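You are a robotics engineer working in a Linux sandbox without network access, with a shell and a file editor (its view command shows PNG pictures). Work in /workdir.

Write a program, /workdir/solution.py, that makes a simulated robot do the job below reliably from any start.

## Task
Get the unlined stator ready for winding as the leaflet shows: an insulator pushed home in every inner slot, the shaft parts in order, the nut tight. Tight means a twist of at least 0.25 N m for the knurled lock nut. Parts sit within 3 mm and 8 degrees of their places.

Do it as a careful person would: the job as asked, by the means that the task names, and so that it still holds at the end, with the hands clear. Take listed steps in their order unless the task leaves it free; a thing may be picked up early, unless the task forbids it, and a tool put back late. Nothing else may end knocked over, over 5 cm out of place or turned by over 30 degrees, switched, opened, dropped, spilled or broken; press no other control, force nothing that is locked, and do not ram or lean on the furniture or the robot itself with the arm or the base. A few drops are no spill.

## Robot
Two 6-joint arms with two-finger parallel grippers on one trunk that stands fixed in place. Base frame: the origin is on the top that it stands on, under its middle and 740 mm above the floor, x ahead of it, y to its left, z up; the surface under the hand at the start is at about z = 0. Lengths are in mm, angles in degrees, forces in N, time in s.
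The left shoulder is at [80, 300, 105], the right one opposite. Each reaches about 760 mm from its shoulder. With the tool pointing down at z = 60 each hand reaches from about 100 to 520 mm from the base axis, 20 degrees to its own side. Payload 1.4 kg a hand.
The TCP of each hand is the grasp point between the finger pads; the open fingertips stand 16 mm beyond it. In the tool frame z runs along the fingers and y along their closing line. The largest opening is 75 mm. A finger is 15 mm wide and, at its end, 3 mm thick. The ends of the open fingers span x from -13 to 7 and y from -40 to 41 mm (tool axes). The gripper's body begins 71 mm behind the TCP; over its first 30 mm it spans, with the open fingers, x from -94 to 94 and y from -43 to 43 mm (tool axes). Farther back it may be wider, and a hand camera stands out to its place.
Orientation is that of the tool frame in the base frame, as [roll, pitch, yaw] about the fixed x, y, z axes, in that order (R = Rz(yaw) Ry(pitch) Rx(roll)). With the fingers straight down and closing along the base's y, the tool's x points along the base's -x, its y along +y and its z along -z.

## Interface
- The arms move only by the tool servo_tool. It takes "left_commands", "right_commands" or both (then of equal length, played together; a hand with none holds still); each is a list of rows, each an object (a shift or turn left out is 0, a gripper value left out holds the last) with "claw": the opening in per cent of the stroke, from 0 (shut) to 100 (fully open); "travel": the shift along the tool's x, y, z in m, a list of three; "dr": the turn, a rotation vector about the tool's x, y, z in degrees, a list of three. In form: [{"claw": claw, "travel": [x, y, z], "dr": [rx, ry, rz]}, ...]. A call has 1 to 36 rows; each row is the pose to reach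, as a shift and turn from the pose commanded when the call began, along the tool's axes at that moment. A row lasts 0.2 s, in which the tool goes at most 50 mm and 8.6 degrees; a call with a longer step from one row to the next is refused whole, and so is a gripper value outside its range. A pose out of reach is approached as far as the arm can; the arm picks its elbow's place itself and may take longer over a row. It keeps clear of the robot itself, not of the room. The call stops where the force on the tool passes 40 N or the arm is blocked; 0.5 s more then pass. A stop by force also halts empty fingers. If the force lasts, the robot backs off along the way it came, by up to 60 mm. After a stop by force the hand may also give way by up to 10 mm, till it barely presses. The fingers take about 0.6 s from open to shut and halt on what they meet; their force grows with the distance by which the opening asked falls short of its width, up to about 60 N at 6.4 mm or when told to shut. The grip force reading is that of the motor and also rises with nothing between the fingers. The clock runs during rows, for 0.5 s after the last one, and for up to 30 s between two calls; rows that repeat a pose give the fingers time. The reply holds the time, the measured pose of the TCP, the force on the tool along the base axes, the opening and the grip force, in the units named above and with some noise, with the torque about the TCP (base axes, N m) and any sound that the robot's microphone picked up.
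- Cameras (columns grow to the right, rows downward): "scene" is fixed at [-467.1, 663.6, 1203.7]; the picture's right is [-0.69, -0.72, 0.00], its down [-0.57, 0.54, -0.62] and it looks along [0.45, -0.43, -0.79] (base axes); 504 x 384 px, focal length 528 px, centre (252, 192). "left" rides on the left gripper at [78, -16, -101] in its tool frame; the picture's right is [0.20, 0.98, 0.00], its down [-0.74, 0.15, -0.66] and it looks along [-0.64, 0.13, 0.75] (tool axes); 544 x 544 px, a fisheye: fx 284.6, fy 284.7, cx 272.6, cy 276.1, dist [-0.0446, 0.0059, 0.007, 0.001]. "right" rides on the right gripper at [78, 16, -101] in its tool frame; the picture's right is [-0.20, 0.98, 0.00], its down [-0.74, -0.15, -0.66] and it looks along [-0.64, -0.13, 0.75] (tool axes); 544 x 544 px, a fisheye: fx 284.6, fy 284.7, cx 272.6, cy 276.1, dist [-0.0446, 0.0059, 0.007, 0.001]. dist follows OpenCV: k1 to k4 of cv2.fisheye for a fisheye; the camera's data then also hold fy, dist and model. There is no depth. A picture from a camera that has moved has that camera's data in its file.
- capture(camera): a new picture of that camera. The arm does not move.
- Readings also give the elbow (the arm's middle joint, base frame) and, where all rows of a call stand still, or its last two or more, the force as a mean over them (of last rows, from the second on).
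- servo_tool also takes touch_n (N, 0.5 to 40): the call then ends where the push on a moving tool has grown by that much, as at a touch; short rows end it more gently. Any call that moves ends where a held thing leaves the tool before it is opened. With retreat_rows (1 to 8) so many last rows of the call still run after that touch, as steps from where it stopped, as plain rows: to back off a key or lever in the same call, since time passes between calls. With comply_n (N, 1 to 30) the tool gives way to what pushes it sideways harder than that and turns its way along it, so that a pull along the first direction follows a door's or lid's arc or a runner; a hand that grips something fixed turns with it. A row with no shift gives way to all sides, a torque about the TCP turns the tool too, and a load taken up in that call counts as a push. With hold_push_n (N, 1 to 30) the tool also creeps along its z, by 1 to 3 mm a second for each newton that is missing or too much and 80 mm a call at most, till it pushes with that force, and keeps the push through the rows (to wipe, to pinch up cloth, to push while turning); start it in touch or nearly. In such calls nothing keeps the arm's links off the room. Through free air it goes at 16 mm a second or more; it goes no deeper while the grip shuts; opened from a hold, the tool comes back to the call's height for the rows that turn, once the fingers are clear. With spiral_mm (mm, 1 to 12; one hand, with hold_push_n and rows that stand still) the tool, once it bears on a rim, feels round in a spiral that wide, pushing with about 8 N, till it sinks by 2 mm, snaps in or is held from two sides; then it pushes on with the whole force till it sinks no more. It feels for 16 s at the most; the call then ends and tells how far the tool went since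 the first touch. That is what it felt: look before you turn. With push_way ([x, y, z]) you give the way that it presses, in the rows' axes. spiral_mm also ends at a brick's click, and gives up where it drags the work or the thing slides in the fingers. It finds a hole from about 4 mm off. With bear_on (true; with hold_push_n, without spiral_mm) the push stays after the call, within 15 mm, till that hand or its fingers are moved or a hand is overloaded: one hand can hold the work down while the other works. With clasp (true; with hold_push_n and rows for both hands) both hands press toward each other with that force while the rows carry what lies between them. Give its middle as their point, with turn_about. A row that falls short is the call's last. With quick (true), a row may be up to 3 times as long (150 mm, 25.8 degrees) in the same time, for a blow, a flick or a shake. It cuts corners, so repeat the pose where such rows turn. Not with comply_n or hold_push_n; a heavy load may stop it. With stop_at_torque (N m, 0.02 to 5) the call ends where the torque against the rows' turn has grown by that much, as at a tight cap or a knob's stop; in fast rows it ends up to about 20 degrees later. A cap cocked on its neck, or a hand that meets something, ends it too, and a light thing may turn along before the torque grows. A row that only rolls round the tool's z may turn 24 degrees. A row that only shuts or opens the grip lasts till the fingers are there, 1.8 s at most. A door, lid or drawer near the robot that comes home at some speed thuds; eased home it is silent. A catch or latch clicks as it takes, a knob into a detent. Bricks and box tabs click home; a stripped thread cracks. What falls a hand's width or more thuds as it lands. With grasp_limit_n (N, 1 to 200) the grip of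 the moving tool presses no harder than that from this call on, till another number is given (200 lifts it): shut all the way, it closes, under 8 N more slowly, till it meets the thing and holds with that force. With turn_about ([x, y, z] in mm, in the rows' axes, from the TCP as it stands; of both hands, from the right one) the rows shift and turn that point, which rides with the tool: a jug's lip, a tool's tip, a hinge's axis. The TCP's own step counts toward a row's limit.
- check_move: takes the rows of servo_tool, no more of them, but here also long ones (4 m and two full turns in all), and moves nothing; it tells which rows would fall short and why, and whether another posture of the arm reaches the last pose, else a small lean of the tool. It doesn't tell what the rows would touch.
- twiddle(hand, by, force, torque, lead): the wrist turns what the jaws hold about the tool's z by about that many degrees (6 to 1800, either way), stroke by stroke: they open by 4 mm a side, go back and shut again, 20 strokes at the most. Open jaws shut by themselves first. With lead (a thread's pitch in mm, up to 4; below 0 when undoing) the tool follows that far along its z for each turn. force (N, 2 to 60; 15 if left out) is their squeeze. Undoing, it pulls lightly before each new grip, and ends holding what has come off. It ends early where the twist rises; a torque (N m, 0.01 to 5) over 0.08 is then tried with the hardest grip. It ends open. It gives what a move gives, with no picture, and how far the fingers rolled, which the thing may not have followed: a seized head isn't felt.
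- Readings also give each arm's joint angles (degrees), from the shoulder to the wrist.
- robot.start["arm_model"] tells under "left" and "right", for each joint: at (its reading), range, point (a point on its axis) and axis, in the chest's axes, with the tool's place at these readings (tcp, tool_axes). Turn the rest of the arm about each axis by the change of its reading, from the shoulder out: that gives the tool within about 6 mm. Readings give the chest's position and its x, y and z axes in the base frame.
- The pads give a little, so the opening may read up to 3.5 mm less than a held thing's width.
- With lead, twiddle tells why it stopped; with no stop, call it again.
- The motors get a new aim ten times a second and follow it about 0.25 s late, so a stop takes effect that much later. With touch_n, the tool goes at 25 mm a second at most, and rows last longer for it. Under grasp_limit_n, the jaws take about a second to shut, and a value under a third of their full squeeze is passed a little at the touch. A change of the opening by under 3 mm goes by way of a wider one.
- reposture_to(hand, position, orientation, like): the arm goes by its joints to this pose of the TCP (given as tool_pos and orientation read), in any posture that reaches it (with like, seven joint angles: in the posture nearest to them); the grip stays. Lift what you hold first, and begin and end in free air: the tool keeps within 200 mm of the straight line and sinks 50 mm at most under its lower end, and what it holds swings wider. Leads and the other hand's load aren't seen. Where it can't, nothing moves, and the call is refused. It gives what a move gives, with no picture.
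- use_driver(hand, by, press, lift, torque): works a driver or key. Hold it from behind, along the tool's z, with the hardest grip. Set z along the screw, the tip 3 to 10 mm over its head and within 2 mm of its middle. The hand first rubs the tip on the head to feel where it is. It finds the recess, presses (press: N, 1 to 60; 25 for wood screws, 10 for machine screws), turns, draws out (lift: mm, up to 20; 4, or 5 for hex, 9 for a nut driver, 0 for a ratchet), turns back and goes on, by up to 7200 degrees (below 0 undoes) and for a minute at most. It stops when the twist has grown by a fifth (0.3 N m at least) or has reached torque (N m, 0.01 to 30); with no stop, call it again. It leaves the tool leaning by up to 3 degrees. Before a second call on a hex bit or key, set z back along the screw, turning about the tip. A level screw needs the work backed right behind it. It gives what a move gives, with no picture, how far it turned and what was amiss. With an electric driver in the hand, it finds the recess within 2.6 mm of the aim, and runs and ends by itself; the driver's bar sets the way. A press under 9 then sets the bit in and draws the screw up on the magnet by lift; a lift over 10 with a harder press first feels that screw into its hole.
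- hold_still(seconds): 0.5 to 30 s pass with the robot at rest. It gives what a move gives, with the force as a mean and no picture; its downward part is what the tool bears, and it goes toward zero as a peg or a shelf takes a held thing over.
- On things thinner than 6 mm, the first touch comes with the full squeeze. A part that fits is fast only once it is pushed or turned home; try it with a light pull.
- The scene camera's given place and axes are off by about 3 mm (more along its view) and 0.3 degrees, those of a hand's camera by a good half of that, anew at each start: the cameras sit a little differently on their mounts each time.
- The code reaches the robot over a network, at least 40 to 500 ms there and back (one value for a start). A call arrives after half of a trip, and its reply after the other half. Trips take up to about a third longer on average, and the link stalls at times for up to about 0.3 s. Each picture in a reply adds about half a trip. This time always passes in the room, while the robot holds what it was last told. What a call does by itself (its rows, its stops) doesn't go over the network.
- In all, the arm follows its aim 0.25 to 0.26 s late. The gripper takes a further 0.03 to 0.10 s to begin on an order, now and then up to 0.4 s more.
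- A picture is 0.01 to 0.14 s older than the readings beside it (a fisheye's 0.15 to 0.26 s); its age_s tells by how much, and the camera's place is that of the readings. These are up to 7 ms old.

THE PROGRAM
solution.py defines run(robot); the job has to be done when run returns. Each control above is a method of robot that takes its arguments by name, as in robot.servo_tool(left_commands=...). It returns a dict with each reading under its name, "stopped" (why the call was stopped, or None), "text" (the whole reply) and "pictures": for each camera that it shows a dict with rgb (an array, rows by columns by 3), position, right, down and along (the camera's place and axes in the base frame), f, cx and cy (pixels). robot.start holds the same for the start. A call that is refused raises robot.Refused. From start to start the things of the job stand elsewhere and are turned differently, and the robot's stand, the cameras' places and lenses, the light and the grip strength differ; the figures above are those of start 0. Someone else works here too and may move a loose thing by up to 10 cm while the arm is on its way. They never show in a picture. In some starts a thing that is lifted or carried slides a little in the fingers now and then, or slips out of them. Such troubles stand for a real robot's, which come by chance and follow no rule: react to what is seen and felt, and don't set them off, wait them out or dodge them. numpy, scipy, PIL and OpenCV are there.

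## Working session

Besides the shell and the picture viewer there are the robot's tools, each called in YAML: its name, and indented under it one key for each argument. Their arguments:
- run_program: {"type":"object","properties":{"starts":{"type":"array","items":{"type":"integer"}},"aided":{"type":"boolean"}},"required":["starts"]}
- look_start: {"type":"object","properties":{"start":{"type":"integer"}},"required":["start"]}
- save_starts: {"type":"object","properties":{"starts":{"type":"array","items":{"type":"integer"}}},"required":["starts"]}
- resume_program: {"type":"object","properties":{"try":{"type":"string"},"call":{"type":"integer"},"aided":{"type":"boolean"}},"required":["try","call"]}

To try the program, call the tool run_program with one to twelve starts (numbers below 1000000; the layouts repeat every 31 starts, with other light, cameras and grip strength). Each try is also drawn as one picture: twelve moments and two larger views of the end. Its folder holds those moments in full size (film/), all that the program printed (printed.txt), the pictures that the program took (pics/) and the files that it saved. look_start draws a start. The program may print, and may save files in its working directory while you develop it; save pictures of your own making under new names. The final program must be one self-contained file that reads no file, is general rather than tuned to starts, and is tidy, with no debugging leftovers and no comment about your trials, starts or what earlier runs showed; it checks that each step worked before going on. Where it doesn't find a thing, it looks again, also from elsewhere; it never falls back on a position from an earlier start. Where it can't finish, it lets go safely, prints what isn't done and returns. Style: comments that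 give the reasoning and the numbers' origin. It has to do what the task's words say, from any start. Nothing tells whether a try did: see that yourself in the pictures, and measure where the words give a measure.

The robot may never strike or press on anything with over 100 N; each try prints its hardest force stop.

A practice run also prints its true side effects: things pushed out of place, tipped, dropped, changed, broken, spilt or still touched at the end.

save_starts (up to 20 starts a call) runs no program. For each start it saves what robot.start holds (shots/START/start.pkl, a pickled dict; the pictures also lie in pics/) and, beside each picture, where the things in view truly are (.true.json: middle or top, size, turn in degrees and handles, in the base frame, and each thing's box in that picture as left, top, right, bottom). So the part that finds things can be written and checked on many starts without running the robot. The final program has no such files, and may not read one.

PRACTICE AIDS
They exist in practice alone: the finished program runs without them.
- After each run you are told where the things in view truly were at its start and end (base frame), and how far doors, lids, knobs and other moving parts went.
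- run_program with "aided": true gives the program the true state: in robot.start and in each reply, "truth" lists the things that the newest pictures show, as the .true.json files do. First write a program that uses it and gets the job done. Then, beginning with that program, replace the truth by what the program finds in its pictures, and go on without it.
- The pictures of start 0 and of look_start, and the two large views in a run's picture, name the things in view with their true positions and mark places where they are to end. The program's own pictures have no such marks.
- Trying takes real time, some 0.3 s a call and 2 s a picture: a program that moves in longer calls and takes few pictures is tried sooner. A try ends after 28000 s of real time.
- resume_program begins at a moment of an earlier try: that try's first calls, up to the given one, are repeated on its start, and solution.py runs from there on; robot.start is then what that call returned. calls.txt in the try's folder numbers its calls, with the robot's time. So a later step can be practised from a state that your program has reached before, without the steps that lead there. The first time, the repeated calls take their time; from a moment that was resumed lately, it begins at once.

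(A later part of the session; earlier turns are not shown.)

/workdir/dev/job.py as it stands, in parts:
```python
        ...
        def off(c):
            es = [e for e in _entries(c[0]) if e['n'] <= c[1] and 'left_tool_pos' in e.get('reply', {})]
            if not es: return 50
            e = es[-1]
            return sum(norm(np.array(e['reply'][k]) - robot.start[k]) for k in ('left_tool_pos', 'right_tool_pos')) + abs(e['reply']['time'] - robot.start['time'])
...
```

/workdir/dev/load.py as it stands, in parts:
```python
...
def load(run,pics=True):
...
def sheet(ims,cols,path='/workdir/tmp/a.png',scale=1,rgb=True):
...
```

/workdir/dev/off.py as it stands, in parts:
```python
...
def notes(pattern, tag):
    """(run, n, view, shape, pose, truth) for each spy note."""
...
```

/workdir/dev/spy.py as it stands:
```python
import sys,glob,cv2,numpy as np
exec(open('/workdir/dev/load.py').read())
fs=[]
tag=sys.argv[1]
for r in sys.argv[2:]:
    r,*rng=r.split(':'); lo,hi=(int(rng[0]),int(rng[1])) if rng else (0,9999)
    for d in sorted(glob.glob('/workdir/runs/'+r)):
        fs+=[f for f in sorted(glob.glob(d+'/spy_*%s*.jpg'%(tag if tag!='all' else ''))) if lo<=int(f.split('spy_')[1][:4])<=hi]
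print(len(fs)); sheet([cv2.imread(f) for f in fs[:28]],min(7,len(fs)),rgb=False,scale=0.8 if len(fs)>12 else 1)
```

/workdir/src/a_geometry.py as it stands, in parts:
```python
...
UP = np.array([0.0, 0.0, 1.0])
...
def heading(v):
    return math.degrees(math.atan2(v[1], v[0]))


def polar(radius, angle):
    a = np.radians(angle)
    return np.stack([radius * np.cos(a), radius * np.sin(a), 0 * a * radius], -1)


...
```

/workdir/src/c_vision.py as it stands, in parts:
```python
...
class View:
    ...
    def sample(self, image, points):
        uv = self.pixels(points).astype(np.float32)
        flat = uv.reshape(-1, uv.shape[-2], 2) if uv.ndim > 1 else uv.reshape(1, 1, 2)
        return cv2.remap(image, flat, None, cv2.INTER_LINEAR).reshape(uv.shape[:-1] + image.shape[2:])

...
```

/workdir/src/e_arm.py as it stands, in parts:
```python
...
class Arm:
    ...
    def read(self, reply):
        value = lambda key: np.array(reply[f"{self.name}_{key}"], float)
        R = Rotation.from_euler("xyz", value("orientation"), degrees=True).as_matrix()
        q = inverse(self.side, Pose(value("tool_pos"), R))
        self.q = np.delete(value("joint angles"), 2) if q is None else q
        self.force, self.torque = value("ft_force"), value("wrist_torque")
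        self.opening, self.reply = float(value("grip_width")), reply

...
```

View /workdir/start0/pics/000_scene.png

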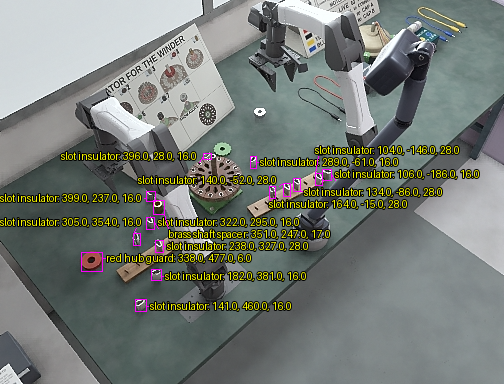

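resume_program:
  try: "019_start0"
  call: 289
  aided: true

```text
start 0: the program ran to its end; ended at 671 s after 33 calls; force stops 0; side effects: none; picture: runs/021_start0/film.png
truly, at the start (base frame, mm): slot insulator middle [141.0, 460.0, 16.0], turned 78.0 degrees; slot insulator middle [182.0, 381.0, 16.0], turned -119.0 degrees; slot insulator middle [305.0, 354.0, 16.0], turned 147.0 degrees; slot insulator middle [238.0, 327.0, 28.0], turned -4.0 degrees; slot insulator middle [322.0, 295.0, 16.0], turned -4.0 degrees; slot insulator middle [234.0, 259.0, 28.0], turned -4.0 degrees; slot insulator middle [399.0, 237.0, 16.0], turned -169.0 degrees; slot insulator middle [396.0, 28.0, 16.0], turned 84.0 degrees; slot insulator middle [289.0, -61.0, 16.0], turned -75.0 degrees; slot insulator middle [164.0, -15.0, 28.0], turned 163.0 degrees; slot insulator middle [140.0, -52.0, 28.0], turned -11.0 degrees; slot insulator middle [134.0, -86.0, 28.0], turned -11.0 degrees; slot insulator middle [104.0, -146.0, 28.0], turned -13.0 degrees; slot insulator middle [106.0, -186.0, 16.0], turned -143.0 degrees; red hub guard middle [338.0, 477.0, 6.0], turned -139.0 degrees; brass shaft spacer middle [351.0, 247.0, 17.0], turned 120.0 degrees
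truly, at the end (base frame, mm): slot insulator middle [248.0, 64.0, 73.0], turned -145.0 degrees; slot insulator middle [182.0, 381.0, 16.0], turned -119.0 degrees; slot insulator middle [305.0, 354.0, 16.0], turned 147.0 degrees; slot insulator middle [238.0, 327.0, 28.0], turned -4.0 degrees; slot insulator middle [322.0, 117.0, 73.0], turned 35.0 degrees; slot insulator middle [234.0, 259.0, 28.0], turned -4.0 degrees; slot insulator middle [399.0, 237.0, 16.0], turned -169.0 degrees; slot insulator middle [289.0, -61.0, 16.0], turned -75.0 degrees; slot insulator middle [164.0, -15.0, 28.0], turned 163.0 degrees; slot insulator middle [140.0, -52.0, 28.0], turned -11.0 degrees; slot insulator middle [134.0, -86.0, 28.0], turned -11.0 degrees; slot insulator middle [104.0, -146.0, 28.0], turned -13.0 degrees; slot insulator middle [106.0, -186.0, 16.0], turned -143.0 degrees; red hub guard middle [285.0, 90.0, 84.0], turned 168.0 degrees; brass shaft spacer middle [285.0, 91.0, 107.0], turned 38.0 degrees; green index plate middle [285.0, 90.0, 129.0], turned 151.0 degrees
0.6 -0.6  0.2] -1.79 [-144.0, 37.0]
    296 down 1 torque 0.5 moved 1.75 lag [ 0.5  0.5  0.7  0.7 -1.4 -2. ] [-0.43, 0.13, 0.26] []
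    297 down 1 torque 0.5 moved 2.41 lag [ 0.4  0.4  0.9  0.6 -1.6 -2.4] [-0.34, 0.17, 0.26] []
    298 down 1 torque 0.6 moved 3.6 lag [ 0.5  0.4  0.9  0.6 -1.6 -2.4] [-0.34, 0.21, 0.27] []
    299 NUT torque True 0.74 [ -0.4   0.1 154.8] plate 0.28 0.49 stator [-0.8 -0.7  0.3] -1.84 [-144.0, 37.0]
    300 down 1 torque 0.6 moved 4.96 lag [ 0.7  0.3  0.9  0.5 -1.2 -2.1] [-0.33, 0.08, 0.24] []
    301 NUT torque True 0.73 [ -0.4   0.1 154.9] plate 0.15 0.48 stator [-0.4 -0.4  0.5] -2.22 [-144.0, 36.0]
    302 down 12 torque 0.5 moved 5.65 lag [ 0.7  2.4  3.2  3.  -1.6 -2.2] [-0.12, 0.13, 0.29] []
    303 down 12 torque 0.6 moved 6.91 lag [ 0.7  2.4  3.2  3.  -1.7 -2.2] [-0.35, 0.12, 0.31] []
    304 NUT torque True 0.71 [ -0.6   0.2 154.9] plate 0.15 0.48 stator [-2.4  0.1 -1. ] -2.34 [-144.0, 36.0]
    305 down 12 torque 0.7 moved 8.57 lag [ 0.7  2.4  3.2  3.1 -1.8 -2.4] [-0.41, 0.15, 0.36] []
    306 NUT torque True 0.69 [ -0.3  -0.1 154.9] plate -0.11 0.48 stator [-1.9  0.1 -0.9] -2.34 [-144.0, 36.0]
    307 down 12 torque 0.7 moved 10.36 lag [ 0.7  2.4  3.2  3.1 -1.7 -2.3] [-0.36, 0.21, 0.4] []
    308 NUT torque True 0.69 [ -0.4   0.  154.9] plate 0.04 0.47 stator [-2.   0.1 -0.9] -2.39 [-144.0, 36.0]
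    309 down 12 torque 0.9 moved 12.62 lag [ 0.8  2.3  3.2  3.1 -2.  -2.9] [-0.37, 0.26, 0.45] []
    310 NUT torque True 0.68 [ -0.5   0.2 154.9] plate 0.02 0.43 stator [-2.1  0.2 -0.9] -2.48 [-144.0, 36.0]
    311 down 12 torque 0.9 moved 14.92 lag [ 0.8  2.6  2.9  3.5 -1.9 -2.9] [-0.32, 0.26, 0.46] []
    312 NUT torque True 0.69 [ -0.4   0.2 154.9] plate -0.1 0.41 stator [-2.2  0.1 -1. ] -2.51 [-144.0, 36.0]
    313 down 12 torque 1.2 moved 18.04 lag [ 1.   2.6  2.9  3.5 -2.3 -3.8] [-0.49, 0.28, 0.6] []
    314 NUT torque True 0.7 [ -0.5   0.3 154.9] plate 0.36 0.41 stator [-2.3  0.1 -0.8] -2.77 [-145.0, 36.0]
    315 down 12 torque 1.2 moved 20.8 lag [ 1.   2.5  3.   3.4 -2.4 -4.1] [-0.36, 0.35, 0.63] []
    316 NUT torque True 0.68 [ -0.5   0.5 154.8] plate 0.79 0.42 stator [-2.2  0.3 -1. ] -3.43 [-145.0, 35.0]
    317 down 12 torque 1.6 moved 25.06 lag [ 1.3  2.4  3.1  3.2 -2.6 -4.8] [-0.5, 0.24, 0.81] []
    318 NUT torque True 0.69 [ -0.6   0.2 154.8] plate 0.83 0.48 stator [-2.4  0.2 -0.9] -3.5 [-145.0, 35.0]
    322 NUT end True 0.7 [ -0.6   0.2 154.8] plate -0.17 0.44 stator [-0.3  0.5 -0.1] -3.01 [-145.0, 35.0]
```

```bash
cd /workdir && cat runs/021_start0/printed.txt | cut -c1-220 | head -20; grep -n "stroke\|NUT" runs/019_start0/printed.txt | cut -c1-200 | tail -32
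```

```text
resumed 019_start0 289 0.5741657386774204
left 34.77124565310609 -121.22875434689391
    291 NUT before True 0.67 [ -0.1   0.  154.5] plate 0.75 0.46 stator [-0.  -0.2  0.1] -1.59 [-144.0, 37.0]
    293 down 1 torque 0.3 moved 0.29 lag [ 0.4  0.5  0.7  0.7 -1.2 -1.6] [-0.29, 0.18, 0.23] []
    294 down 1 torque 0.4 moved 0.75 lag [ 0.4  0.5  0.7  0.7 -1.5 -2. ] [-0.28, 0.12, 0.22] []
    295 NUT torque True 0.73 [ -0.5  -0.2 154.8] plate 0.91 0.48 stator [-0.6 -0.6  0.2] -1.79 [-144.0, 37.0]
    296 down 1 torque 0.5 moved 1.75 lag [ 0.5  0.5  0.7  0.7 -1.4 -2. ] [-0.43, 0.13, 0.26] []
    297 down 1 torque 0.5 moved 2.41 lag [ 0.4  0.4  0.9  0.6 -1.6 -2.4] [-0.34, 0.17, 0.26] []
    298 down 1 torque 0.6 moved 3.6 lag [ 0.5  0.4  0.9  0.6 -1.6 -2.4] [-0.34, 0.21, 0.27] []
    299 NUT torque True 0.74 [ -0.4   0.1 154.8] plate 0.28 0.49 stator [-0.8 -0.7  0.3] -1.84 [-144.0, 37.0]
    300 down 1 torque 0.6 moved 4.96 lag [ 0.7  0.3  0.9  0.5 -1.2 -2.1] [-0.33, 0.08, 0.24] []
    301 NUT torque True 0.73 [ -0.4   0.1 154.9] plate 0.15 0.48 stator [-0.4 -0.4  0.5] -2.22 [-144.0, 36.0]
    302 down 12 torque 0.5 moved 5.65 lag [ 0.7  2.4  3.2  3.  -1.6 -2.2] [-0.12, 0.13, 0.29] []
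    303 down 12 torque 0.6 moved 6.91 lag [ 0.7  2.4  3.2  3.  -1.7 -2.2] [-0.35, 0.12, 0.31] []
    304 NUT torque True 0.71 [ -0.6   0.2 154.9] plate 0.15 0.48 stator [-2.4  0.1 -1. ] -2.34 [-144.0, 36.0]
    305 down 12 torque 0.7 moved 8.57 lag [ 0.7  2.4  3.2  3.1 -1.8 -2.4] [-0.41, 0.15, 0.36] []
    306 NUT torque True 0.69 [ -0.3  -0.1 154.9] plate -0.11 0.48 stator [-1.9  0.1 -0.9] -2.34 [-144.0, 36.0]
    307 down 12 torque 0.7 moved 10.36 lag [ 0.7  2.4  3.2  3.1 -1.7 -2.3] [-0.36, 0.21, 0.4] []
    308 NUT torque True 0.69 [ -0.4   0.  154.9] plate 0.04 0.47 stator [-2.   0.1 -0.9] -2.39 [-144.0, 36.0]
    309 down 12 torque 0.9 moved 12.62 lag [ 0.8  2.3  3.2  3.1 -2.  -2.9] [-0.37, 0.26, 0.45] []
18:    216 NUT first True 0.79 [  0.3  -0.  163.2] plate (-0.8591272680959754, np.float64(0.3552435109132683)) [] [-142.0, 39.0]
24:    226 NUT start True 0.71 [  0.3  -0.3 163.3] plate (-0.12988806956505514, np.float64(0.47362869056636986)) [] [-142.0, 39.0]
25:    229 stroke 0 156.0 back [ 0.6 -2.7  0.5] end [ 1.3  0.4 -0.4] short 0.2 lag6 -0.31 [-0.09, -0.26, 0.06] 35.7 []
26:    233 stroke 1 312.0 back [ 0.5 -2.8  0.8] end [ 1.7  0.1 -0.5] short 0.38 lag6 -0.56 [0.02, -0.23, 0.05] 34.1 []
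27:    235 NUT 312.0 True 0.75 [  0.2   0.5 162.5] plate (0.5774601846380563, np.float64(0.5644655452356783)) [] [-142.0, 39.0]
28:    238 stroke 2 468.0 back [ 0.5 -3.2  1.4] end [ 0.8 -0.1  0.1] short 0.78 lag6 -0.84 [-0.02, 0.09, 0.06] 35.2 []
29:    242 stroke 3 624.0 back [ 0.  -1.8  0.6] end [ 1.4  0.3 -0.3] short 0.57 lag6 -0.58 [0.11, -0.06, 0.06] 35.8 []
30:    244 NUT 624.0 True 0.77 [ -0.6  -0.9 160.3] plate (0.5862259978303046, np.float64(0.5373755090458379)) [] [-142.0, 39.0]
31:    247 stroke 4 780.0 back [ 0.6 -2.7  1.4] end [1.4 0.3 0.7] short 0.47 lag6 -0.47 [-0.05, -0.09, 0.08] 34.3 []
32:    251 stroke 5 936.0 back [ 0.2 -2.6  1.3] end [1.3 0.  0.4] short 0.39 lag6 -0.63 [-0.01, -0.11, 0.06] 35.1 []
33:    253 NUT 936.0 True 0.77 [ -0.2  -0.1 159.4] plate (0.4078808904188744, np.float64(0.5017546001121634)) [] [-142.0, 39.0]
34:    256 stroke 6 1092.0 back [ 0.1 -2.8  0.6] end [ 1.5  0.6 -0.3] short 0.28 lag6 -0.38 [0.06, -0.15, 0.06] 35.7 []
35:    260 stroke 7 1248.0 back [ 0.1 -2.8  1.5] end [ 1.4 -0.1  0.2] short 0.59 lag6 -0.66 [0.02, -0.12, 0.03] 34.7 []
36:    262 NUT 1248.0 True 0.76 [ -0.2  -0.3 157.9] plate (0.23766157505321123, np.float64(0.49189980568838926)) [] [-142.0, 39.0]
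37:    265 stroke 8 1404.0 back [ 0.8 -2.1  1.6] end [1.7 0.5 0.8] short 0.36 lag6 -0.43 [0.03, -0.19, 0.05] 33.9 []
38:    269 stroke 9 1560.0 back [-0.1 -2.7  1.2] end [1.6 0.4 0.1] short 0.45 lag6 -0.57 [0.1, -0.02, 0.05] 35.3 []
39:    271 NUT 1560.0 True 0.77 [ -0.5  -0.7 156.5] plate (0.3345912825416533, np.float64(0.5081453715726916)) [] [-142.0, 39.0]
40:    274 stroke 10 1716.0 back [-0.1 -2.2  0.8] end [ 1.3  0.2 -0.6] short 0.83 lag6 -0.9 [0.18, 0.06, 0.08] 35.7 []
41:    278 stroke 11 1872.0 back [ 0.2 -1.8  0.7] end [ 1.1 -0.2 -0.3] short 0.49 lag6 -0.62 [0.19, 0.02, 0.06] 34.1 []
42:    280 NUT 1872.0 True 0.74 [ -0.5  -0.7 155. ] plate (0.6795499651089362, np.float64(0.5071105675821054)) [] [-142.0, 39.0]
43:    283 stroke 12 2028.0 back [ 0.7 -2.9  1.2] end [1.9 1.1 0. ] short 0.73 lag6 -0.75 [0.06, -0.1, 0.08] 34.0 []
44:    287 stroke 13 2184.0 back [-0.1 -2.5  1.4] end [ 1.4  1.1 -0.3] short 1.57 lag6 -1.78 [0.0, -0.06, 0.23] 34.0 []
45:    289 NUT 2184.0 True 0.74 [  0.1   0.7 154.8] plate (0.215332171129642, np.float64(0.4226101309196574)) [] [-144.0, 37.0]
52:    try: job.advance(NUT)
```

```bash
cd /workdir && sed -n '/^def screw_on/,$p;/    def screw_on/,+3p' runs/019_start0/solution.py | cut -c1-260; tail -45 runs/019_start0/solution.py | cut -c1-260
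```

```text
    def screw_on(self, top):
        raise SystemExit  #DBG

    # ---- the whole
def screw_on(self, top):
    arm, step = self.arm, self.held
    base = turned(top, -self.turn); zero = Pose([0, 0, 0])
    turns = self.planner.stroke(arm, step.tool, SHAFT_TOP + 3); print('first', turns[0], turns[-1])
    arm.follow([arm.solve(turned(base, t).moved(8 * UP) * step.tool) for t in np.linspace(self.turn, self.turn + wrap(turns[len(turns) // 2] - self.turn), 8)])
    half = turns[len(turns) // 2:]
    arm.settle(turned(base, half[0]).moved(2 * UP) * step.tool, 8 * UP, 1.1)
    part = self.bear([turned(base, half[0])] * 4, [0 * UP, -UP, -2 * UP, -3 * UP], 2); log('on', pose_miss(base.inv() * part, zero), heard())
    part = self.bear([turned(base, t) for t in half], [-3 * UP] * len(half), 3); log('turned', pose_miss(base.inv() * part, zero), heard())
    measure(self, 'first')
    part = self.bear([turned(base, half[-1])] * 3, [0 * UP, 2 * UP, 4 * UP], 2); log('pulled', pose_miss(base.inv() * part, zero), heard())
    part = self.bear([turned(base, half[-1])] * 3, [-1 * UP] * 3, 2)
    self.let_go(48); self.scene.stack.append(NUT); arm.shift(20 * UP)
    self.scene.stack.remove(NUT)
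    arm, tool, turns = self.planner.nut_hold(arm); print(arm.name, math.degrees(math.acos(-tool.R[2, 2])), turns[0], turns[-1])
    self.change_to(arm); arm.claw = 48
    mid = turns[len(turns) // 2]
    self.go(raised(arm, turned(self.scene.stator, mid).moved(NUT_GRIP_LEVEL * UP) * tool, 34))
    base = self.sight_stator(arm.look()) * self.scene.stator.moved(NUT_GRIP_LEVEL * UP)
    at = lambda t: turned(base, t) * tool
    arm.settle(at(mid), 20 * UP, 2.0); now = len(turns) // 2
    def yaw(): return heading((base.inv() * arm.tool * tool.inv()).R[:, 0])
    measure(self, 'start'); total = 0
    for stroke in range(30):
        arm.follow([arm.solve(at(t)) for t in turns[now::-1]], 2)
        off = (base.inv() * arm.tool * tool.inv()).p
        arm.grip(0, grasp_limit_n=15)
        arm.press([at(t) for t in turns], [-2 * UP] * len(turns), PINCH, 2); now = len(turns) - 1; total += turns[0] - turns[-1]
        short = wrap(yaw() - turns[-1])
        log('stroke', stroke, total, 'back', off, 'end', (base.inv() * arm.tool * tool.inv()).p, 'short', short, 'lag6', (arm.command - arm.q)[5], arm.torque.tolist(), arm.opening, heard())
        arm.grip(46)
        if stroke % 2 == 1 or short > 2: measure(self, total)
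        if short > 2: break
    now = len(turns) // 3
    arm.follow([arm.solve(at(t)) for t in turns[:now - 1:-1]], 2)
    arm.grip(0, grasp_limit_n=60); y0 = yaw()
    for torque in (0.2, 0.3, 0.4, 0.5, 0.5, 0.7, 0.7, 1.0, 1.0, 1.4, 1.4, 2.0):
        y = yaw(); arm.follow([arm.solve(at(y - torque / 0.16 * s)) for s in (0.5, 1)], 2)
        log('torque', torque, 'moved', wrap(y0 - yaw()), 'lag', (arm.command - arm.q), arm.torque.tolist(), heard())
        if torque in (0.5, 1.0, 2.0): measure(self, 'torque')
    arm.grip(48); arm.shift(30 * UP); measure(self, 'end')
    raise SystemExit
Job.screw_on = screw_on
def run(robot):
    job = begin(robot)
    try: job.advance(NUT)
    except SystemExit: pass
    base = turned(top, -self.turn); zero = Pose([0, 0, 0])
    turns = self.planner.stroke(arm, step.tool, SHAFT_TOP + 3); print('first', turns[0], turns[-1])
    arm.follow([arm.solve(turned(base, t).moved(8 * UP) * step.tool) for t in np.linspace(self.turn, self.turn + wrap(turns[len(turns) // 2] - self.turn), 8)])
    half = turns[len(turns) // 2:]
    arm.settle(turned(base, half[0]).moved(2 * UP) * step.tool, 8 * UP, 1.1)
    part = self.bear([turned(base, half[0])] * 4, [0 * UP, -UP, -2 * UP, -3 * UP], 2); log('on', pose_miss(base.inv() * part, zero), heard())
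    part = self.bear([turned(base, t) for t in half], [-3 * UP] * len(half), 3); log('turned', pose_miss(base.inv() * part, zero), heard())
    measure(self, 'first')
    part = self.bear([turned(base, half[-1])] * 3, [0 * UP, 2 * UP, 4 * UP], 2); log('pulled', pose_miss(base.inv() * part, zero), heard())
    part = self.bear([turned(base, half[-1])] * 3, [-1 * UP] * 3, 2)
    self.let_go(48); self.scene.stack.append(NUT); arm.shift(20 * UP)
    self.scene.stack.remove(NUT)
    arm, tool, turns = self.planner.nut_hold(arm); print(arm.name, math.degrees(math.acos(-tool.R[2, 2])), turns[0], turns[-1])
    self.change_to(arm); arm.claw = 48
    mid = turns[len(turns) // 2]
    self.go(raised(arm, turned(self.scene.stator, mid).moved(NUT_GRIP_LEVEL * UP) * tool, 34))
    base = self.sight_stator(arm.look()) * self.scene.stator.moved(NUT_GRIP_LEVEL * UP)
    at = lambda t: turned(base, t) * tool
    arm.settle(at(mid), 20 * UP, 2.0); now = len(turns) // 2
    def yaw(): return heading((base.inv() * arm.tool * tool.inv()).R[:, 0])
    measure(self, 'start'); total = 0
    for stroke in range(30):
        arm.follow([arm.solve(at(t)) for t in turns[now::-1]], 2)
        off = (base.inv() * arm.tool * tool.inv()).p
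        arm.grip(0, grasp_limit_n=15)
        arm.press([at(t) for t in turns], [-2 * UP] * len(turns), PINCH, 2); now = len(turns) - 1; total += turns[0] - turns[-1]
        short = wrap(yaw() - turns[-1])
        log('stroke', stroke, total, 'back', off, 'end', (base.inv() * arm.tool * tool.inv()).p, 'short', short, 'lag6', (arm.command - arm.q)[5], arm.torque.tolist(), arm.opening, heard())
        arm.grip(46)
        if stroke % 2 == 1 or short > 2: measure(self, total)
        if short > 2: break
    now = len(turns) // 3
    arm.follow([arm.solve(at(t)) for t in turns[:now - 1:-1]], 2)
    arm.grip(0, grasp_limit_n=60); y0 = yaw()
    for torque in (0.2, 0.3, 0.4, 0.5, 0.5, 0.7, 0.7, 1.0, 1.0, 1.4, 1.4, 2.0):
        y = yaw(); arm.follow([arm.solve(at(y - torque / 0.16 * s)) for s in (0.5, 1)], 2)
        log('torque', torque, 'moved', wrap(y0 - yaw()), 'lag', (arm.command - arm.q), arm.torque.tolist(), heard())
        if torque in (0.5, 1.0, 2.0): measure(self, 'torque')
    arm.grip(48); arm.shift(30 * UP); measure(self, 'end')
    raise SystemExit
Job.screw_on = screw_on
def run(robot):
    job = begin(robot)
    try: job.advance(NUT)
    except SystemExit: pass
```

```bash
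cd /workdir && cat dev/load.py && python3 - <<'E'
exec(open('/workdir/dev/load.py').read())
for run in ('019_start0','021_start0'):
  L=load('/workdir/runs/'+run,pics=False)
  for e in L:
    if e['call']=='capture':
        t=e['reply'].get('truth',[])
        print(e['n'],len(t),[(x['name'][:6],x['centre'],x['yaw']) for x in t if not x['name'].startswith('slot')])
print(L[-3]['reply']['text'])
E
```

```text
import pickle,cv2,numpy as np,glob
np.set_printoptions(suppress=True, precision=2, linewidth=170)
def load(run,pics=True):
    if not isinstance(run,str): run=glob.glob('/workdir/runs/%03d_*'%run)[0]
    out=[];f=open(run+'/log.pkl','rb')
    while True:
        try: e=pickle.load(f)
        except EOFError: break
        if pics:
          for c,p in e.get('reply',{}).get('pictures',{}).items(): p['rgb']=np.ascontiguousarray(cv2.imdecode(p['rgb'],1)[:,:,::-1])
        out.append(e)
    return out
def sheet(ims,cols,path='/workdir/tmp/a.png',scale=1,rgb=True):
    ims=[cv2.resize(i,None,fx=scale,fy=scale,interpolation=cv2.INTER_AREA if scale<1 else cv2.INTER_CUBIC) if scale!=1 else i for i in ims]
    ims=[np.dstack([i]*3) if i.ndim==2 else i for i in ims]
    H=max(i.shape[0] for i in ims);W=max(i.shape[1] for i in ims)
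    ims=[np.pad(np.clip(i,0,255).astype(np.uint8),((0,H-i.shape[0]),(0,W-i.shape[1]),(0,0))) for i in ims]
    while len(ims)%cols: ims.append(ims[0]*0)
    im=np.vstack([np.hstack(ims[i:i+cols]) for i in range(0,len(ims),cols)])
    cv2.imwrite(path,im[:,:,::-1] if rgb else im)
201 16 [('red hu', [285.0, 90.0, 84.0], 170.0), ('brass ', [285.0, 90.0, 107.0], 41.0)]
207 16 [('red hu', [285.0, 90.0, 84.0], 170.0), ('brass ', [285.0, 90.0, 107.0], 41.0)]
216 16 [('red hu', [285.0, 90.0, 84.0], 171.0), ('brass ', [285.0, 90.0, 107.0], 41.0)]
223 16 [('red hu', [285.0, 90.0, 84.0], 171.0), ('brass ', [285.0, 90.0, 107.0], 41.0)]
226 16 [('red hu', [285.0, 90.0, 84.0], 171.0), ('brass ', [285.0, 90.0, 107.0], 41.0)]
235 16 [('red hu', [285.0, 90.0, 84.0], 171.0), ('brass ', [285.0, 90.0, 107.0], 41.0)]
244 16 [('red hu', [285.0, 90.0, 84.0], 171.0), ('brass ', [285.0, 90.0, 107.0], 41.0)]
253 16 [('red hu', [285.0, 90.0, 84.0], 171.0), ('brass ', [285.0, 90.0, 107.0], 41.0)]
262 16 [('red hu', [285.0, 90.0, 84.0], 171.0), ('brass ', [285.0, 90.0, 107.0], 41.0)]
271 16 [('red hu', [285.0, 90.0, 84.0], 171.0), ('brass ', [285.0, 90.0, 107.0], 41.0)]
280 16 [('red hu', [285.0, 90.0, 84.0], 171.0), ('brass ', [285.0, 90.0, 107.0], 41.0)]
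289 16 [('red hu', [285.0, 90.0, 84.0], 169.0), ('brass ', [285.0, 90.0, 107.0], 39.0)]
291 16 [('red hu', [285.0, 90.0, 84.0], 169.0), ('brass ', [285.0, 90.0, 107.0], 39.0), ('green ', [285.0, 90.0, 129.0], 152.0)]
295 16 [('red hu', [285.0, 90.0, 84.0], 169.0), ('brass ', [285.0, 90.0, 107.0], 39.0), ('green ', [285.0, 90.0, 129.0], 152.0)]
299 16 [('red hu', [285.0, 90.0, 84.0], 169.0), ('brass ', [285.0, 90.0, 107.0], 39.0), ('green ', [285.0, 89.0, 129.0], 152.0)]
301 16 [('red hu', [285.0, 90.0, 84.0], 169.0), ('brass ', [285.0, 90.0, 107.0], 39.0), ('green ', [285.0, 90.0, 129.0], 152.0)]
304 16 [('red hu', [285.0, 90.0, 84.0], 169.0), ('brass ', [285.0, 90.0, 107.0], 39.0), ('green ', [285.0, 90.0, 129.0], 152.0)]
306 16 [('red hu', [285.0, 90.0, 84.0], 169.0), ('brass ', [285.0, 90.0, 107.0], 39.0), ('green ', [285.0, 90.0, 129.0], 152.0)]
308 16 [('red hu', [285.0, 90.0, 84.0], 169.0), ('brass ', [285.0, 90.0, 107.0], 39.0), ('green ', [285.0, 90.0, 129.0], 152.0)]
310 16 [('red hu', [285.0, 90.0, 84.0], 169.0), ('brass ', [285.0, 90.0, 107.0], 39.0), ('green ', [285.0, 90.0, 129.0], 152.0)]
312 16 [('red hu', [285.0, 90.0, 84.0], 169.0), ('brass ', [285.0, 90.0, 107.0], 38.0), ('green ', [285.0, 90.0, 129.0], 152.0)]
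314 16 [('red hu', [285.0, 90.0, 84.0], 168.0), ('brass ', [285.0, 90.0, 107.0], 38.0), ('green ', [285.0, 90.0, 129.0], 151.0)]
316 16 [('red hu', [285.0, 90.0, 84.0], 168.0), ('brass ', [285.0, 91.0, 107.0], 38.0), ('green ', [285.0, 90.0, 129.0], 151.0)]
318 16 [('red hu', [285.0, 90.0, 84.0], 168.0), ('brass ', [285.0, 91.0, 107.0], 38.0), ('green ', [285.0, 90.0, 129.0], 151.0)]
322 16 [('red hu', [285.0, 90.0, 84.0], 168.0), ('brass ', [285.0, 91.0, 107.0], 38.0), ('green ', [285.0, 90.0, 129.0], 151.0)]
time: 670.9
left_tool_pos: [281.4, 89.4, 205.3]
left_orientation: [-178.6, 22.4, 134.1]
left_ft_force: [-3.2, 2.5, -3.2]
left_wrist_torque: [-0.05, -0.06, 0.02]
left_grip_width: 47.7
left_grip_force: 0.0
left_joint angles: [42.5, -1.3, 0.0, 87.6, 71.3, 87.3, -3.1]
left_elbow: [69.1, 289.0, 367.8]
right_tool_pos: [171.3, -499.5, 220.4]
right_orientation: [-178.6, 17.3, 119.8]
right_ft_force: [0.5, -0.1, 0.2]
right_wrist_torque: [0.02, 0.01, 0.0]
right_grip_width: 47.9
right_grip_force: 0.1
right_joint angles: [-59.8, -11.6, 0.0, 92.2, 82.1, 91.5, 0.4]
right_elbow: [44.8, -268.0, 362.8]
left joints allow a turn about the tool's z of: [120.0, -130.0]
chest position: [-0.0, -0.0, 105.2]
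chest axes: [[1.0, 0.0, 0.0], [0.0, 1.0, 0.0], [0.0, 0.0, 1.0]]
```

```bash
cd /workdir && python3 dev/spy.py nut '021_*'
```

```text
13
```

View /workdir/tmp/a.png

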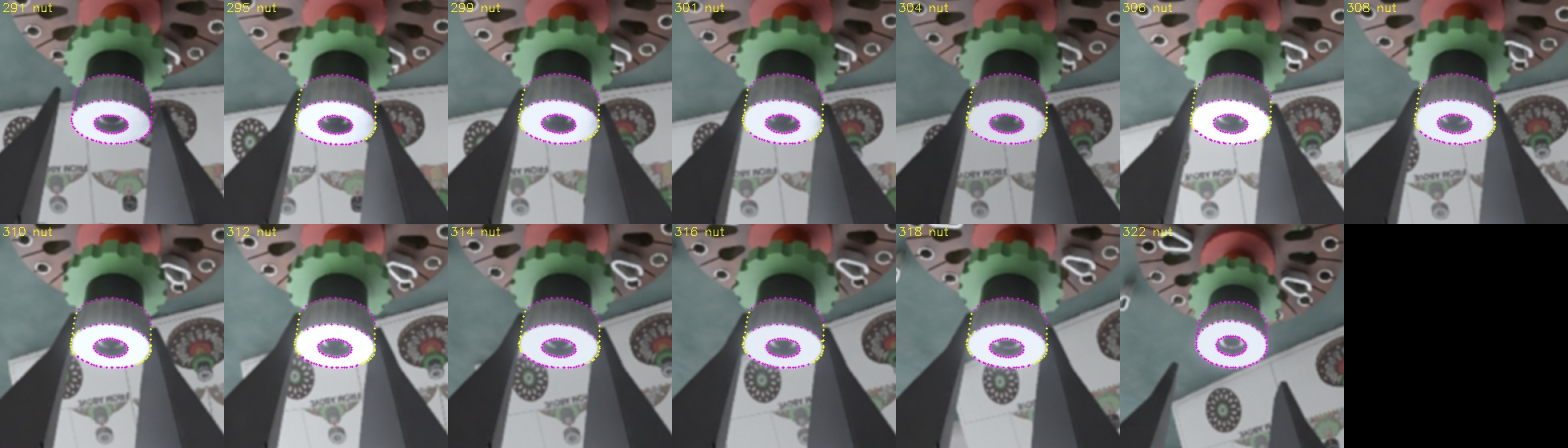

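```bash
cd /workdir && cat > tmp/n1.py <<'E'
exec(open('/workdir/dev/off.py').read())
rows=[]
for run,n,v,shape,pose,tr in notes('021_*','nut'):
    a0=heading(v.pose.p-pose.p)
    if not rows: A=a0
    ang=np.arange(A-90,A+60,0.25)
    pts=np.array([polar(18.0,ang)+pose.p+z*UP for z in np.linspace(2,11,24)])
    im=v.sample(v.rgb,pts).astype(float).mean(2)
    s=im.mean(0); s=s-cv2.GaussianBlur(s[None],(0,0),16)[0]
    rows.append(np.tile(128+s*20,(24,1))); print(n,round(a0,1))
sheet(rows,1,scale=2)
E
python3 tmp/n1.py
```

```text
291 171.6
295 170.4
299 167.8
301 166.7
304 165.0
306 163.3
308 161.7
310 159.5
312 157.2
314 154.5
316 152.4
318 148.3
322 148.2
```

View /workdir/tmp/a.png

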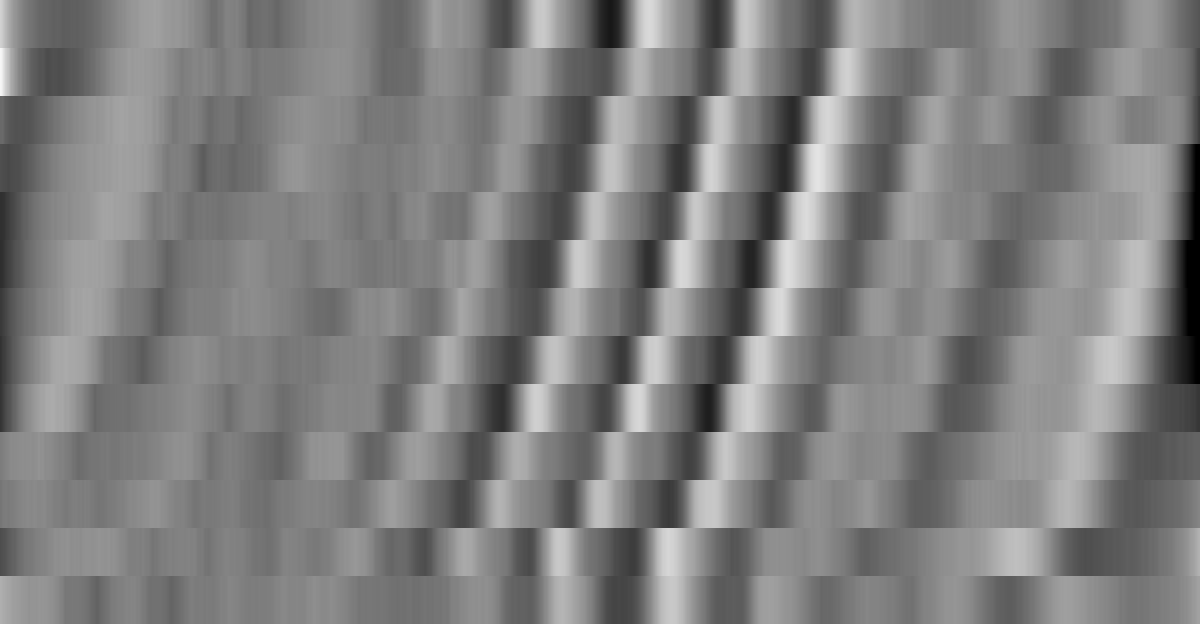

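```bash
cd /workdir && cat tmp/p1.py tmp/s1.py; ls shots | head -40; ls shots/3 shots/3/pics; ls runs/015_start3
```

```text
exec(open('dev/off.py').read())
def dry(arms,sc,verbose=True):
    pl=Planner(sc,arms);last=arms[0];t0=time.time();log=[]
    for a in arms: a.q=PARK.copy()
    for shape in [INSULATOR]+SHAFT_PARTS:
        for n in range(40):
            if not any(t.shape is shape for t in sc.things): break
            st=pl.next_step(shape,last)
            if st is None: log.append('STUCK %s %s'%(shape.name,[(t.middle.round(),t.upright) for t in sc.things if t.shape is shape]));sc.things=[t for t in sc.things if t.shape is not shape];break
            a=last=st.arm;th=st.thing;cloud=sc.obstacles(th)
            c,tool=pl.on_bench((a,st.grasp),shape,th.pose,th.floor,cloud)
            a.opening=st.grasp.opening;up=raised(a,tool,45);r=route(a,up,sc.obstacles()) if up is not None else None
            flag='' if r else ' NOROUTE1'
            a.q=a.reading_for(a.solve(tool.moved(pl.way_out(shape,th.pose,th.floor))));a.opening=st.grasp.width
            sc.things.remove(th)
            load=Solids([st.grasp.tool.into(block(*zip(shape.corners.min(0),shape.corners.max(0))))])
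            if isinstance(st.target,Pose):
                g=raised(a,pl.on_bench((a,st.grasp),shape,st.target,0,cloud)[1],30);tg='bench(%d,%d,%s)'%(*st.target.p[:2],'up' if st.target.R[2,2]>.9 else 'lying')
            elif st.target is None:
                cs=pl.on_shaft(a,st.grasp.tool,shape,np.arange(14)*SLOT_STEP);k=min(cs,key=cs.get);g=a.solve(sc.stator*Pose(184*UP,rot_z(k))*st.grasp.tool);tg='shaft[%d]'%len(cs)
            else: g=a.solve(sc.slot(st.target).moved(HOVER*UP)*st.grasp.tool);tg='s%d'%st.target
            r=route(a,g,sc.obstacles(),load);flag+='' if r else ' NOROUTE2'
            a.q=a.reading_for(g)
            if isinstance(st.target,Pose): sc.things.append(Thing(shape,st.target,0.0))
            elif st.target is None: sc.stack.append(shape)
            else: sc.lined.add(st.target)
            R=st.grasp.tool.R
            log.append('%s%s%d/%d>%s c%.1f%s'%(shape.name[0],a.name[0].upper(),heading(-R[:,0]),round(math.degrees(math.acos(-R[2,2]))),tg,c,flag))
    print('  %.0fs'%(time.time()-t0),len(log),' | '.join(log))
if __name__=='__main__':
  for run in RUNS[int(sys.argv[1])::2]:
    arms,stator,views,truth=rebuild(run);print(run[-7:]);dry(arms,scene_of(run,stator))
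exec(open('dev/off.py').read())
ims=[]
for run in RUNS[int(sys.argv[1])::2]:
    arms,stator,views,truth=rebuild(run)
    t0=time.time();sc=Scene(stator);sc.map_bench(views);t1=time.time();sc.search(views)
    print(run[-7:],'%.1f %.1f s'%(t1-t0,time.time()-t1),'racks',[(r.p[:2].round(),round(heading(r.R[:,0]))) for r in sc.racks],'missing',[sc.missing(s) for s in [INSULATOR]+SHAFT_PARTS])
    T=[t for t in truth if kind(t)];bad=[]
    for th in sc.things:
        t=min([t for t in T if kind(t) is th.shape],key=lambda t:norm(th.middle-t['centre']),default=None)
        if t is None: continue
        e=th.middle-t['centre'];y=wrap(heading(th.pose.R[:,0])-t['yaw']) if th.shape is INSULATOR and t['tilt']<5 else 0
        if norm(e)>3.5 or abs(y)>8: print('    ',th.shape.name,th.middle,th.floor,'%.2f'%th.match,'vs',t['centre'],t['tilt'],'yaw err %.0f'%y)
    print('   low',np.sort([t.match for t in sc.things])[:5],'best rejected',np.round(sorted([m for f in sc.debug.values() for m,t in f if t and all(norm(t.middle-u.middle)>16 for u in sc.things)])[-3:],2))
    for t in T:
        if min(norm(th.middle-t['centre']) for th in sc.things)>6: print('    MISSED',t)
    im=np.dstack([sc.clear*120]*3).astype(np.uint8)
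    px=lambda p:(int((p[1]+640)/4),int((p[0]+20)/4))
    for p in sc.boards[::3]: cv2.circle(im,px(p),0,(0,100,255))
    for r in sc.racks: cv2.line(im,px(r.out([-124,0,0])),px(r.out([124,0,0])),(255,160,0),2)
    for th in sc.things: cv2.circle(im,px(th.middle),3,(255,255,255) if th.shape is INSULATOR else (255,0,0),-1)
    ims.append(np.ascontiguousarray(im[::-1,::-1]))
    pickle.dump(([(SHAFT_PARTS+[INSULATOR]).index(t.shape) for t in sc.things],[(t.pose.p,t.pose.R,t.floor) for t in sc.things],sc.clear,[(r.p,r.R) for r in sc.racks],sc.boards,sc.behind),open(run+'/scene.pkl','wb'))
sheet(ims,2,'tmp/s%s.png'%sys.argv[1],scale=2)
0
1
10
11
12
13
14
15
16
17
18
19
2
20
21
22
23
24
25
26
27
28
29
3
30
4
5
6
7
8
9
shots/3:
pics
start.pkl

shots/3/pics:
000_left.json
000_left.png
000_left.true.json
000_right.json
000_right.png
000_right.true.json
000_scene.json
000_scene.png
000_scene.true.json
cal.pkl
cal2.pkl
calls.txt
film
film.png
log.pkl
pics
printed.txt
scene.pkl
solution.py
```

```bash
cd /workdir && export OMP_NUM_THREADS=1 && sed -i "s#^RUNS = .*#RUNS = sorted(glob.glob('/workdir/runs/015_start*'), key=lambda r: int(r.split('start')[1]))#" dev/off.py && (python3 tmp/p1.py 0 > tmp/o0.txt 2>&1 & python3 tmp/p1.py 1 > tmp/o1.txt 2>&1; wait); cat tmp/o0.txt tmp/o1.txt | cut -c1-1500
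```

```text
_start0
  9s 21 iL0/0>s2 c0.2 | iL0/0>s8 c0.2 | iL0/0>s9 c0.2 | iL0/0>s0 c0.2 | iL-13/0>s10 c0.5 | iL-13/0>s3 c0.6 | iL0/10>s11 c0.0 | iL0/10>s13 c0.3 | iL0/0>s1 c1.1 | iL0/10>s12 c0.0 | iL180/34>s6 c0.5 | iL13/0>s7 c1.5 | iL-167/0>bench(68,114,up) c0.5 | iL180/34>s5 c0.5 | iL13/34>bench(416,363,up) c1.4 | iL180/34>s4 c0.5 | rL0/20>shaft[5] c0.2 | bL0/28>shaft[5] c0.3 | gL0/20>shaft[5] c0.2 | bL0/28>shaft[5] c0.3 | lR0/28>shaft[4] c0.3
_start3
  19s 18 iL0/0>s2 c0.2 | iL0/0>s10 c0.2 | iL0/0>s11 c0.2 | iL0/0>s1 c0.2 | iL0/0>s3 c0.2 | iL0/0>s12 c0.2 | iL0/0>s9 c0.4 | iL13/0>s8 c0.5 | iL0/10>s13 c0.0 | iL13/0>s0 c0.8 | iL180/34>s7 c0.5 | iL180/34>s4 c0.5 | STUCK insulator [(array([177., 246.,  16.]), np.True_), (array([  77., -153.,   16.]), np.True_)] | rL0/20>shaft[5] c0.2 | bL0/28>shaft[5] c0.3 | gL0/20>shaft[5] c0.2 | bL0/28>shaft[5] c0.3 | lL0/20>shaft[5] c0.2
_start5
  26s 27 iL180/34>s5 c0.5 | iR0/10>s0 c0.0 | iR0/0>s11 c1.2 | iR0/0>s6 c0.2 | iR180/34>s7 c0.5 | iR180/34>s8 c0.8 | iR0/10>s13 c1.2 | iL180/34>s4 c1.7 | iL0/0>bench(72,-116,up) c0.2 | iR0/10>s1 c0.0 | iL0/34>bench(80,120,up) c0.5 | iR0/10>s3 c0.0 | iL0/10>bench(72,-116,up) c0.0 | iR0/10>s2 c0.0 | iR15/86>bench(371,-444,lying) c1.3 | iR-74/86>bench(119,-3,lying) c0.5 | iR0/86>bench(59,-129,lying) c0.5 | iR-74/44>bench(157,-568,up) c0.5 | iR180/34>s9 c0.5 | iR-74/44>bench(157,-568,up) c0.5 | iR180/34>s10 c0.5 | STUCK insulator [(array([  68., -116.,   11.]), np.False_)] | rR0/28>shaft[5] c0.3 | bR0/28>shaft[5] c0.3 | gR0/20>shaft[4] c0.2 | bR0/28>shaft[5] c0.3 | lR0/28>shaft[5] c0.3
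_start7
  19s 23 iL0/0>s2 c0.2 | iL0/0>s8 c0.2 | iL0/0>s1 c0.2 | iL0/0>s7 c0.4 | iL-13/0>s9 c0.5 | iL13/0>s0 c0.8 | iL0/10>s13 c1.1 | iR180/34>s10 c0.8 | iR0/10>bench(96,-108,up) c0.9 | iL0/10>s12 c0.0 | iR90/0>bench(92,-112,up) c0.5 | iL0/10>s11 c0.0 | iR0/10>bench(100,102,up) c0.3 | iL180/34>s6 c0.5 | iR180/10>bench(87,-108,up) c0.0 | iL180/34>s5 c0.5 NOROUTE2 | STUCK insulator [(array([149., 248.,  16.]), np.True_), (array([161., 290.,  16.]), np.True_)] | rL0/20>shaft[5] c0.2 | bL0/28>shaft[5] c0.3 | gL0/0>bench(104,100,up) c1.3 | gL0/20>shaft[5] c0.2 | bL0/20>shaft[5] c0.2 | lR0/36>shaft[5] c0.5
_start1
  20s 25 iL0/0>s2 c0.2 | iL0/0>s7 c0.2 | iL0/0>s8 c0.2 | iL0/0>s1 c0.2 | iL0/10>s13 c0.0 | iL180/34>s6 c1.5 | iR180/34>s11 c0.5 | iR0/10>bench(116,92,up) c0.0 | iL0/10>s0 c0.0 | iR0/10>bench(116,92,up) c0.9 | iL0/10>s12 c0.0 | iR-13/10>bench(116,92,up) c0.6 | iL0/10>s10 c0.0 | iL-90/0>bench(116,92,up) c1.8 | iL0/10>s9 c0.0 | iL180/10>bench(115,94,up) c0.2 | iL180/34>s5 c0.5 | iR0/10>bench(108,94,up) c0.0 | iL180/34>s4 c0.5 | STUCK insulator [(array([154., 300.,  16.]), np.True_)] | rL0/20>shaft[5] c0.2 | bL0/28>shaft[5] c0.3 | gL0/20>shaft[5] c0.2 | bR0/28>shaft[5] c0.3 | lR0/28>shaft[5] c0.3
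_start4
  22s 18 iL0/0>s9 c0.2 | iL0/0>s0 c0.2 | iL0/0>s13 c0.2 | iL0/0>s1 c0.2 | iL0/0>s8 c0.2 | iL-13/0>s10 c0.5 | iL-13/0>s2 c0.5 | iL0/0>s11 c1.1 | iL0/0>s12 c0.4 | iL180/34>s6 c0.5 | iL13/0>s7 c1.8 | iL180/34>s3 c1.7 NOROUTE1 | STUCK insulator [(array([203., -30.,   6.]), np.False_), (array([ 309., -184.,   26.]), np.True_)] | rL0/20>shaft[4] c0.2 | bL0/28>shaft[4] c0.3 | gL0/20>shaft[5] c0.2 | bL0/20>shaft[4] c0.2 | lL0/28>shaft[5] c0.3
_start6
  17s 23 iR-13/0>s12 c0.5 | iR13/0>s5 c0.5 | iR0/10>s0 c0.0 | iR0/0>s6 c1.2 | iR0/0>s11 c0.2 | iR180/34>s8 c0.5 | iR180/34>s7 c1.2 | iL180/34>s4 c1.5 | iL0/10>bench(92,112,up) c0.0 | iR0/10>s13 c0.0 | iL0/10>bench(92,112,up) c0.0 | iR0/10>s1 c0.0 | iL0/10>bench(92,112,up) c0.0 | iR0/10>s3 c0.0 | iR-90/0>bench(88,116,up) c1.0 | iR0/10>s2 c0.0 NOROUTE1 | STUCK insulator [(array([ 158., -270.,   28.]), np.True_), (array([ 155., -303.,   28.]), np.True_)] | rL0/0>bench(88,112,up) c0.7 | rR0/20>shaft[5] c0.2 | bL0/28>shaft[3] c0.3 | gR0/20>shaft[5] c0.2 | bR0/20>shaft[4] c0.2 | lR0/20>shaft[5] c0.2
_start8
  16s 22 iL0/10>s0 c0.0 | iL0/0>s2 c1.1 | iL0/0>s7 c0.2 | iL180/34>s5 c0.5 | iR0/0>s6 c0.2 | iR0/0>s12 c0.2 | iR13/0>s11 c0.5 | iR0/10>s13 c0.0 | iR180/34>s8 c0.5 | iR180/34>s9 c0.5 | iL180/10>bench(297,483,up) c0.0 | iL0/10>s10 c0.0 | iL65/34>bench(344,209,up) c2.5 | iL180/34>s4 c0.5 | iL65/0>bench(297,476,up) c1.7 | iL180/34>s3 c0.5 | STUCK insulator [(array([185., 171.,   6.]), np.False_)] | rR0/28>shaft[5] c0.3 | bL0/28>shaft[4] c0.3 | STUCK green index plate [(array([390.,  15.,   5.]), np.True_)] | bR0/20>shaft[4] c0.2 | lR0/28>shaft[5] c0.3
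```

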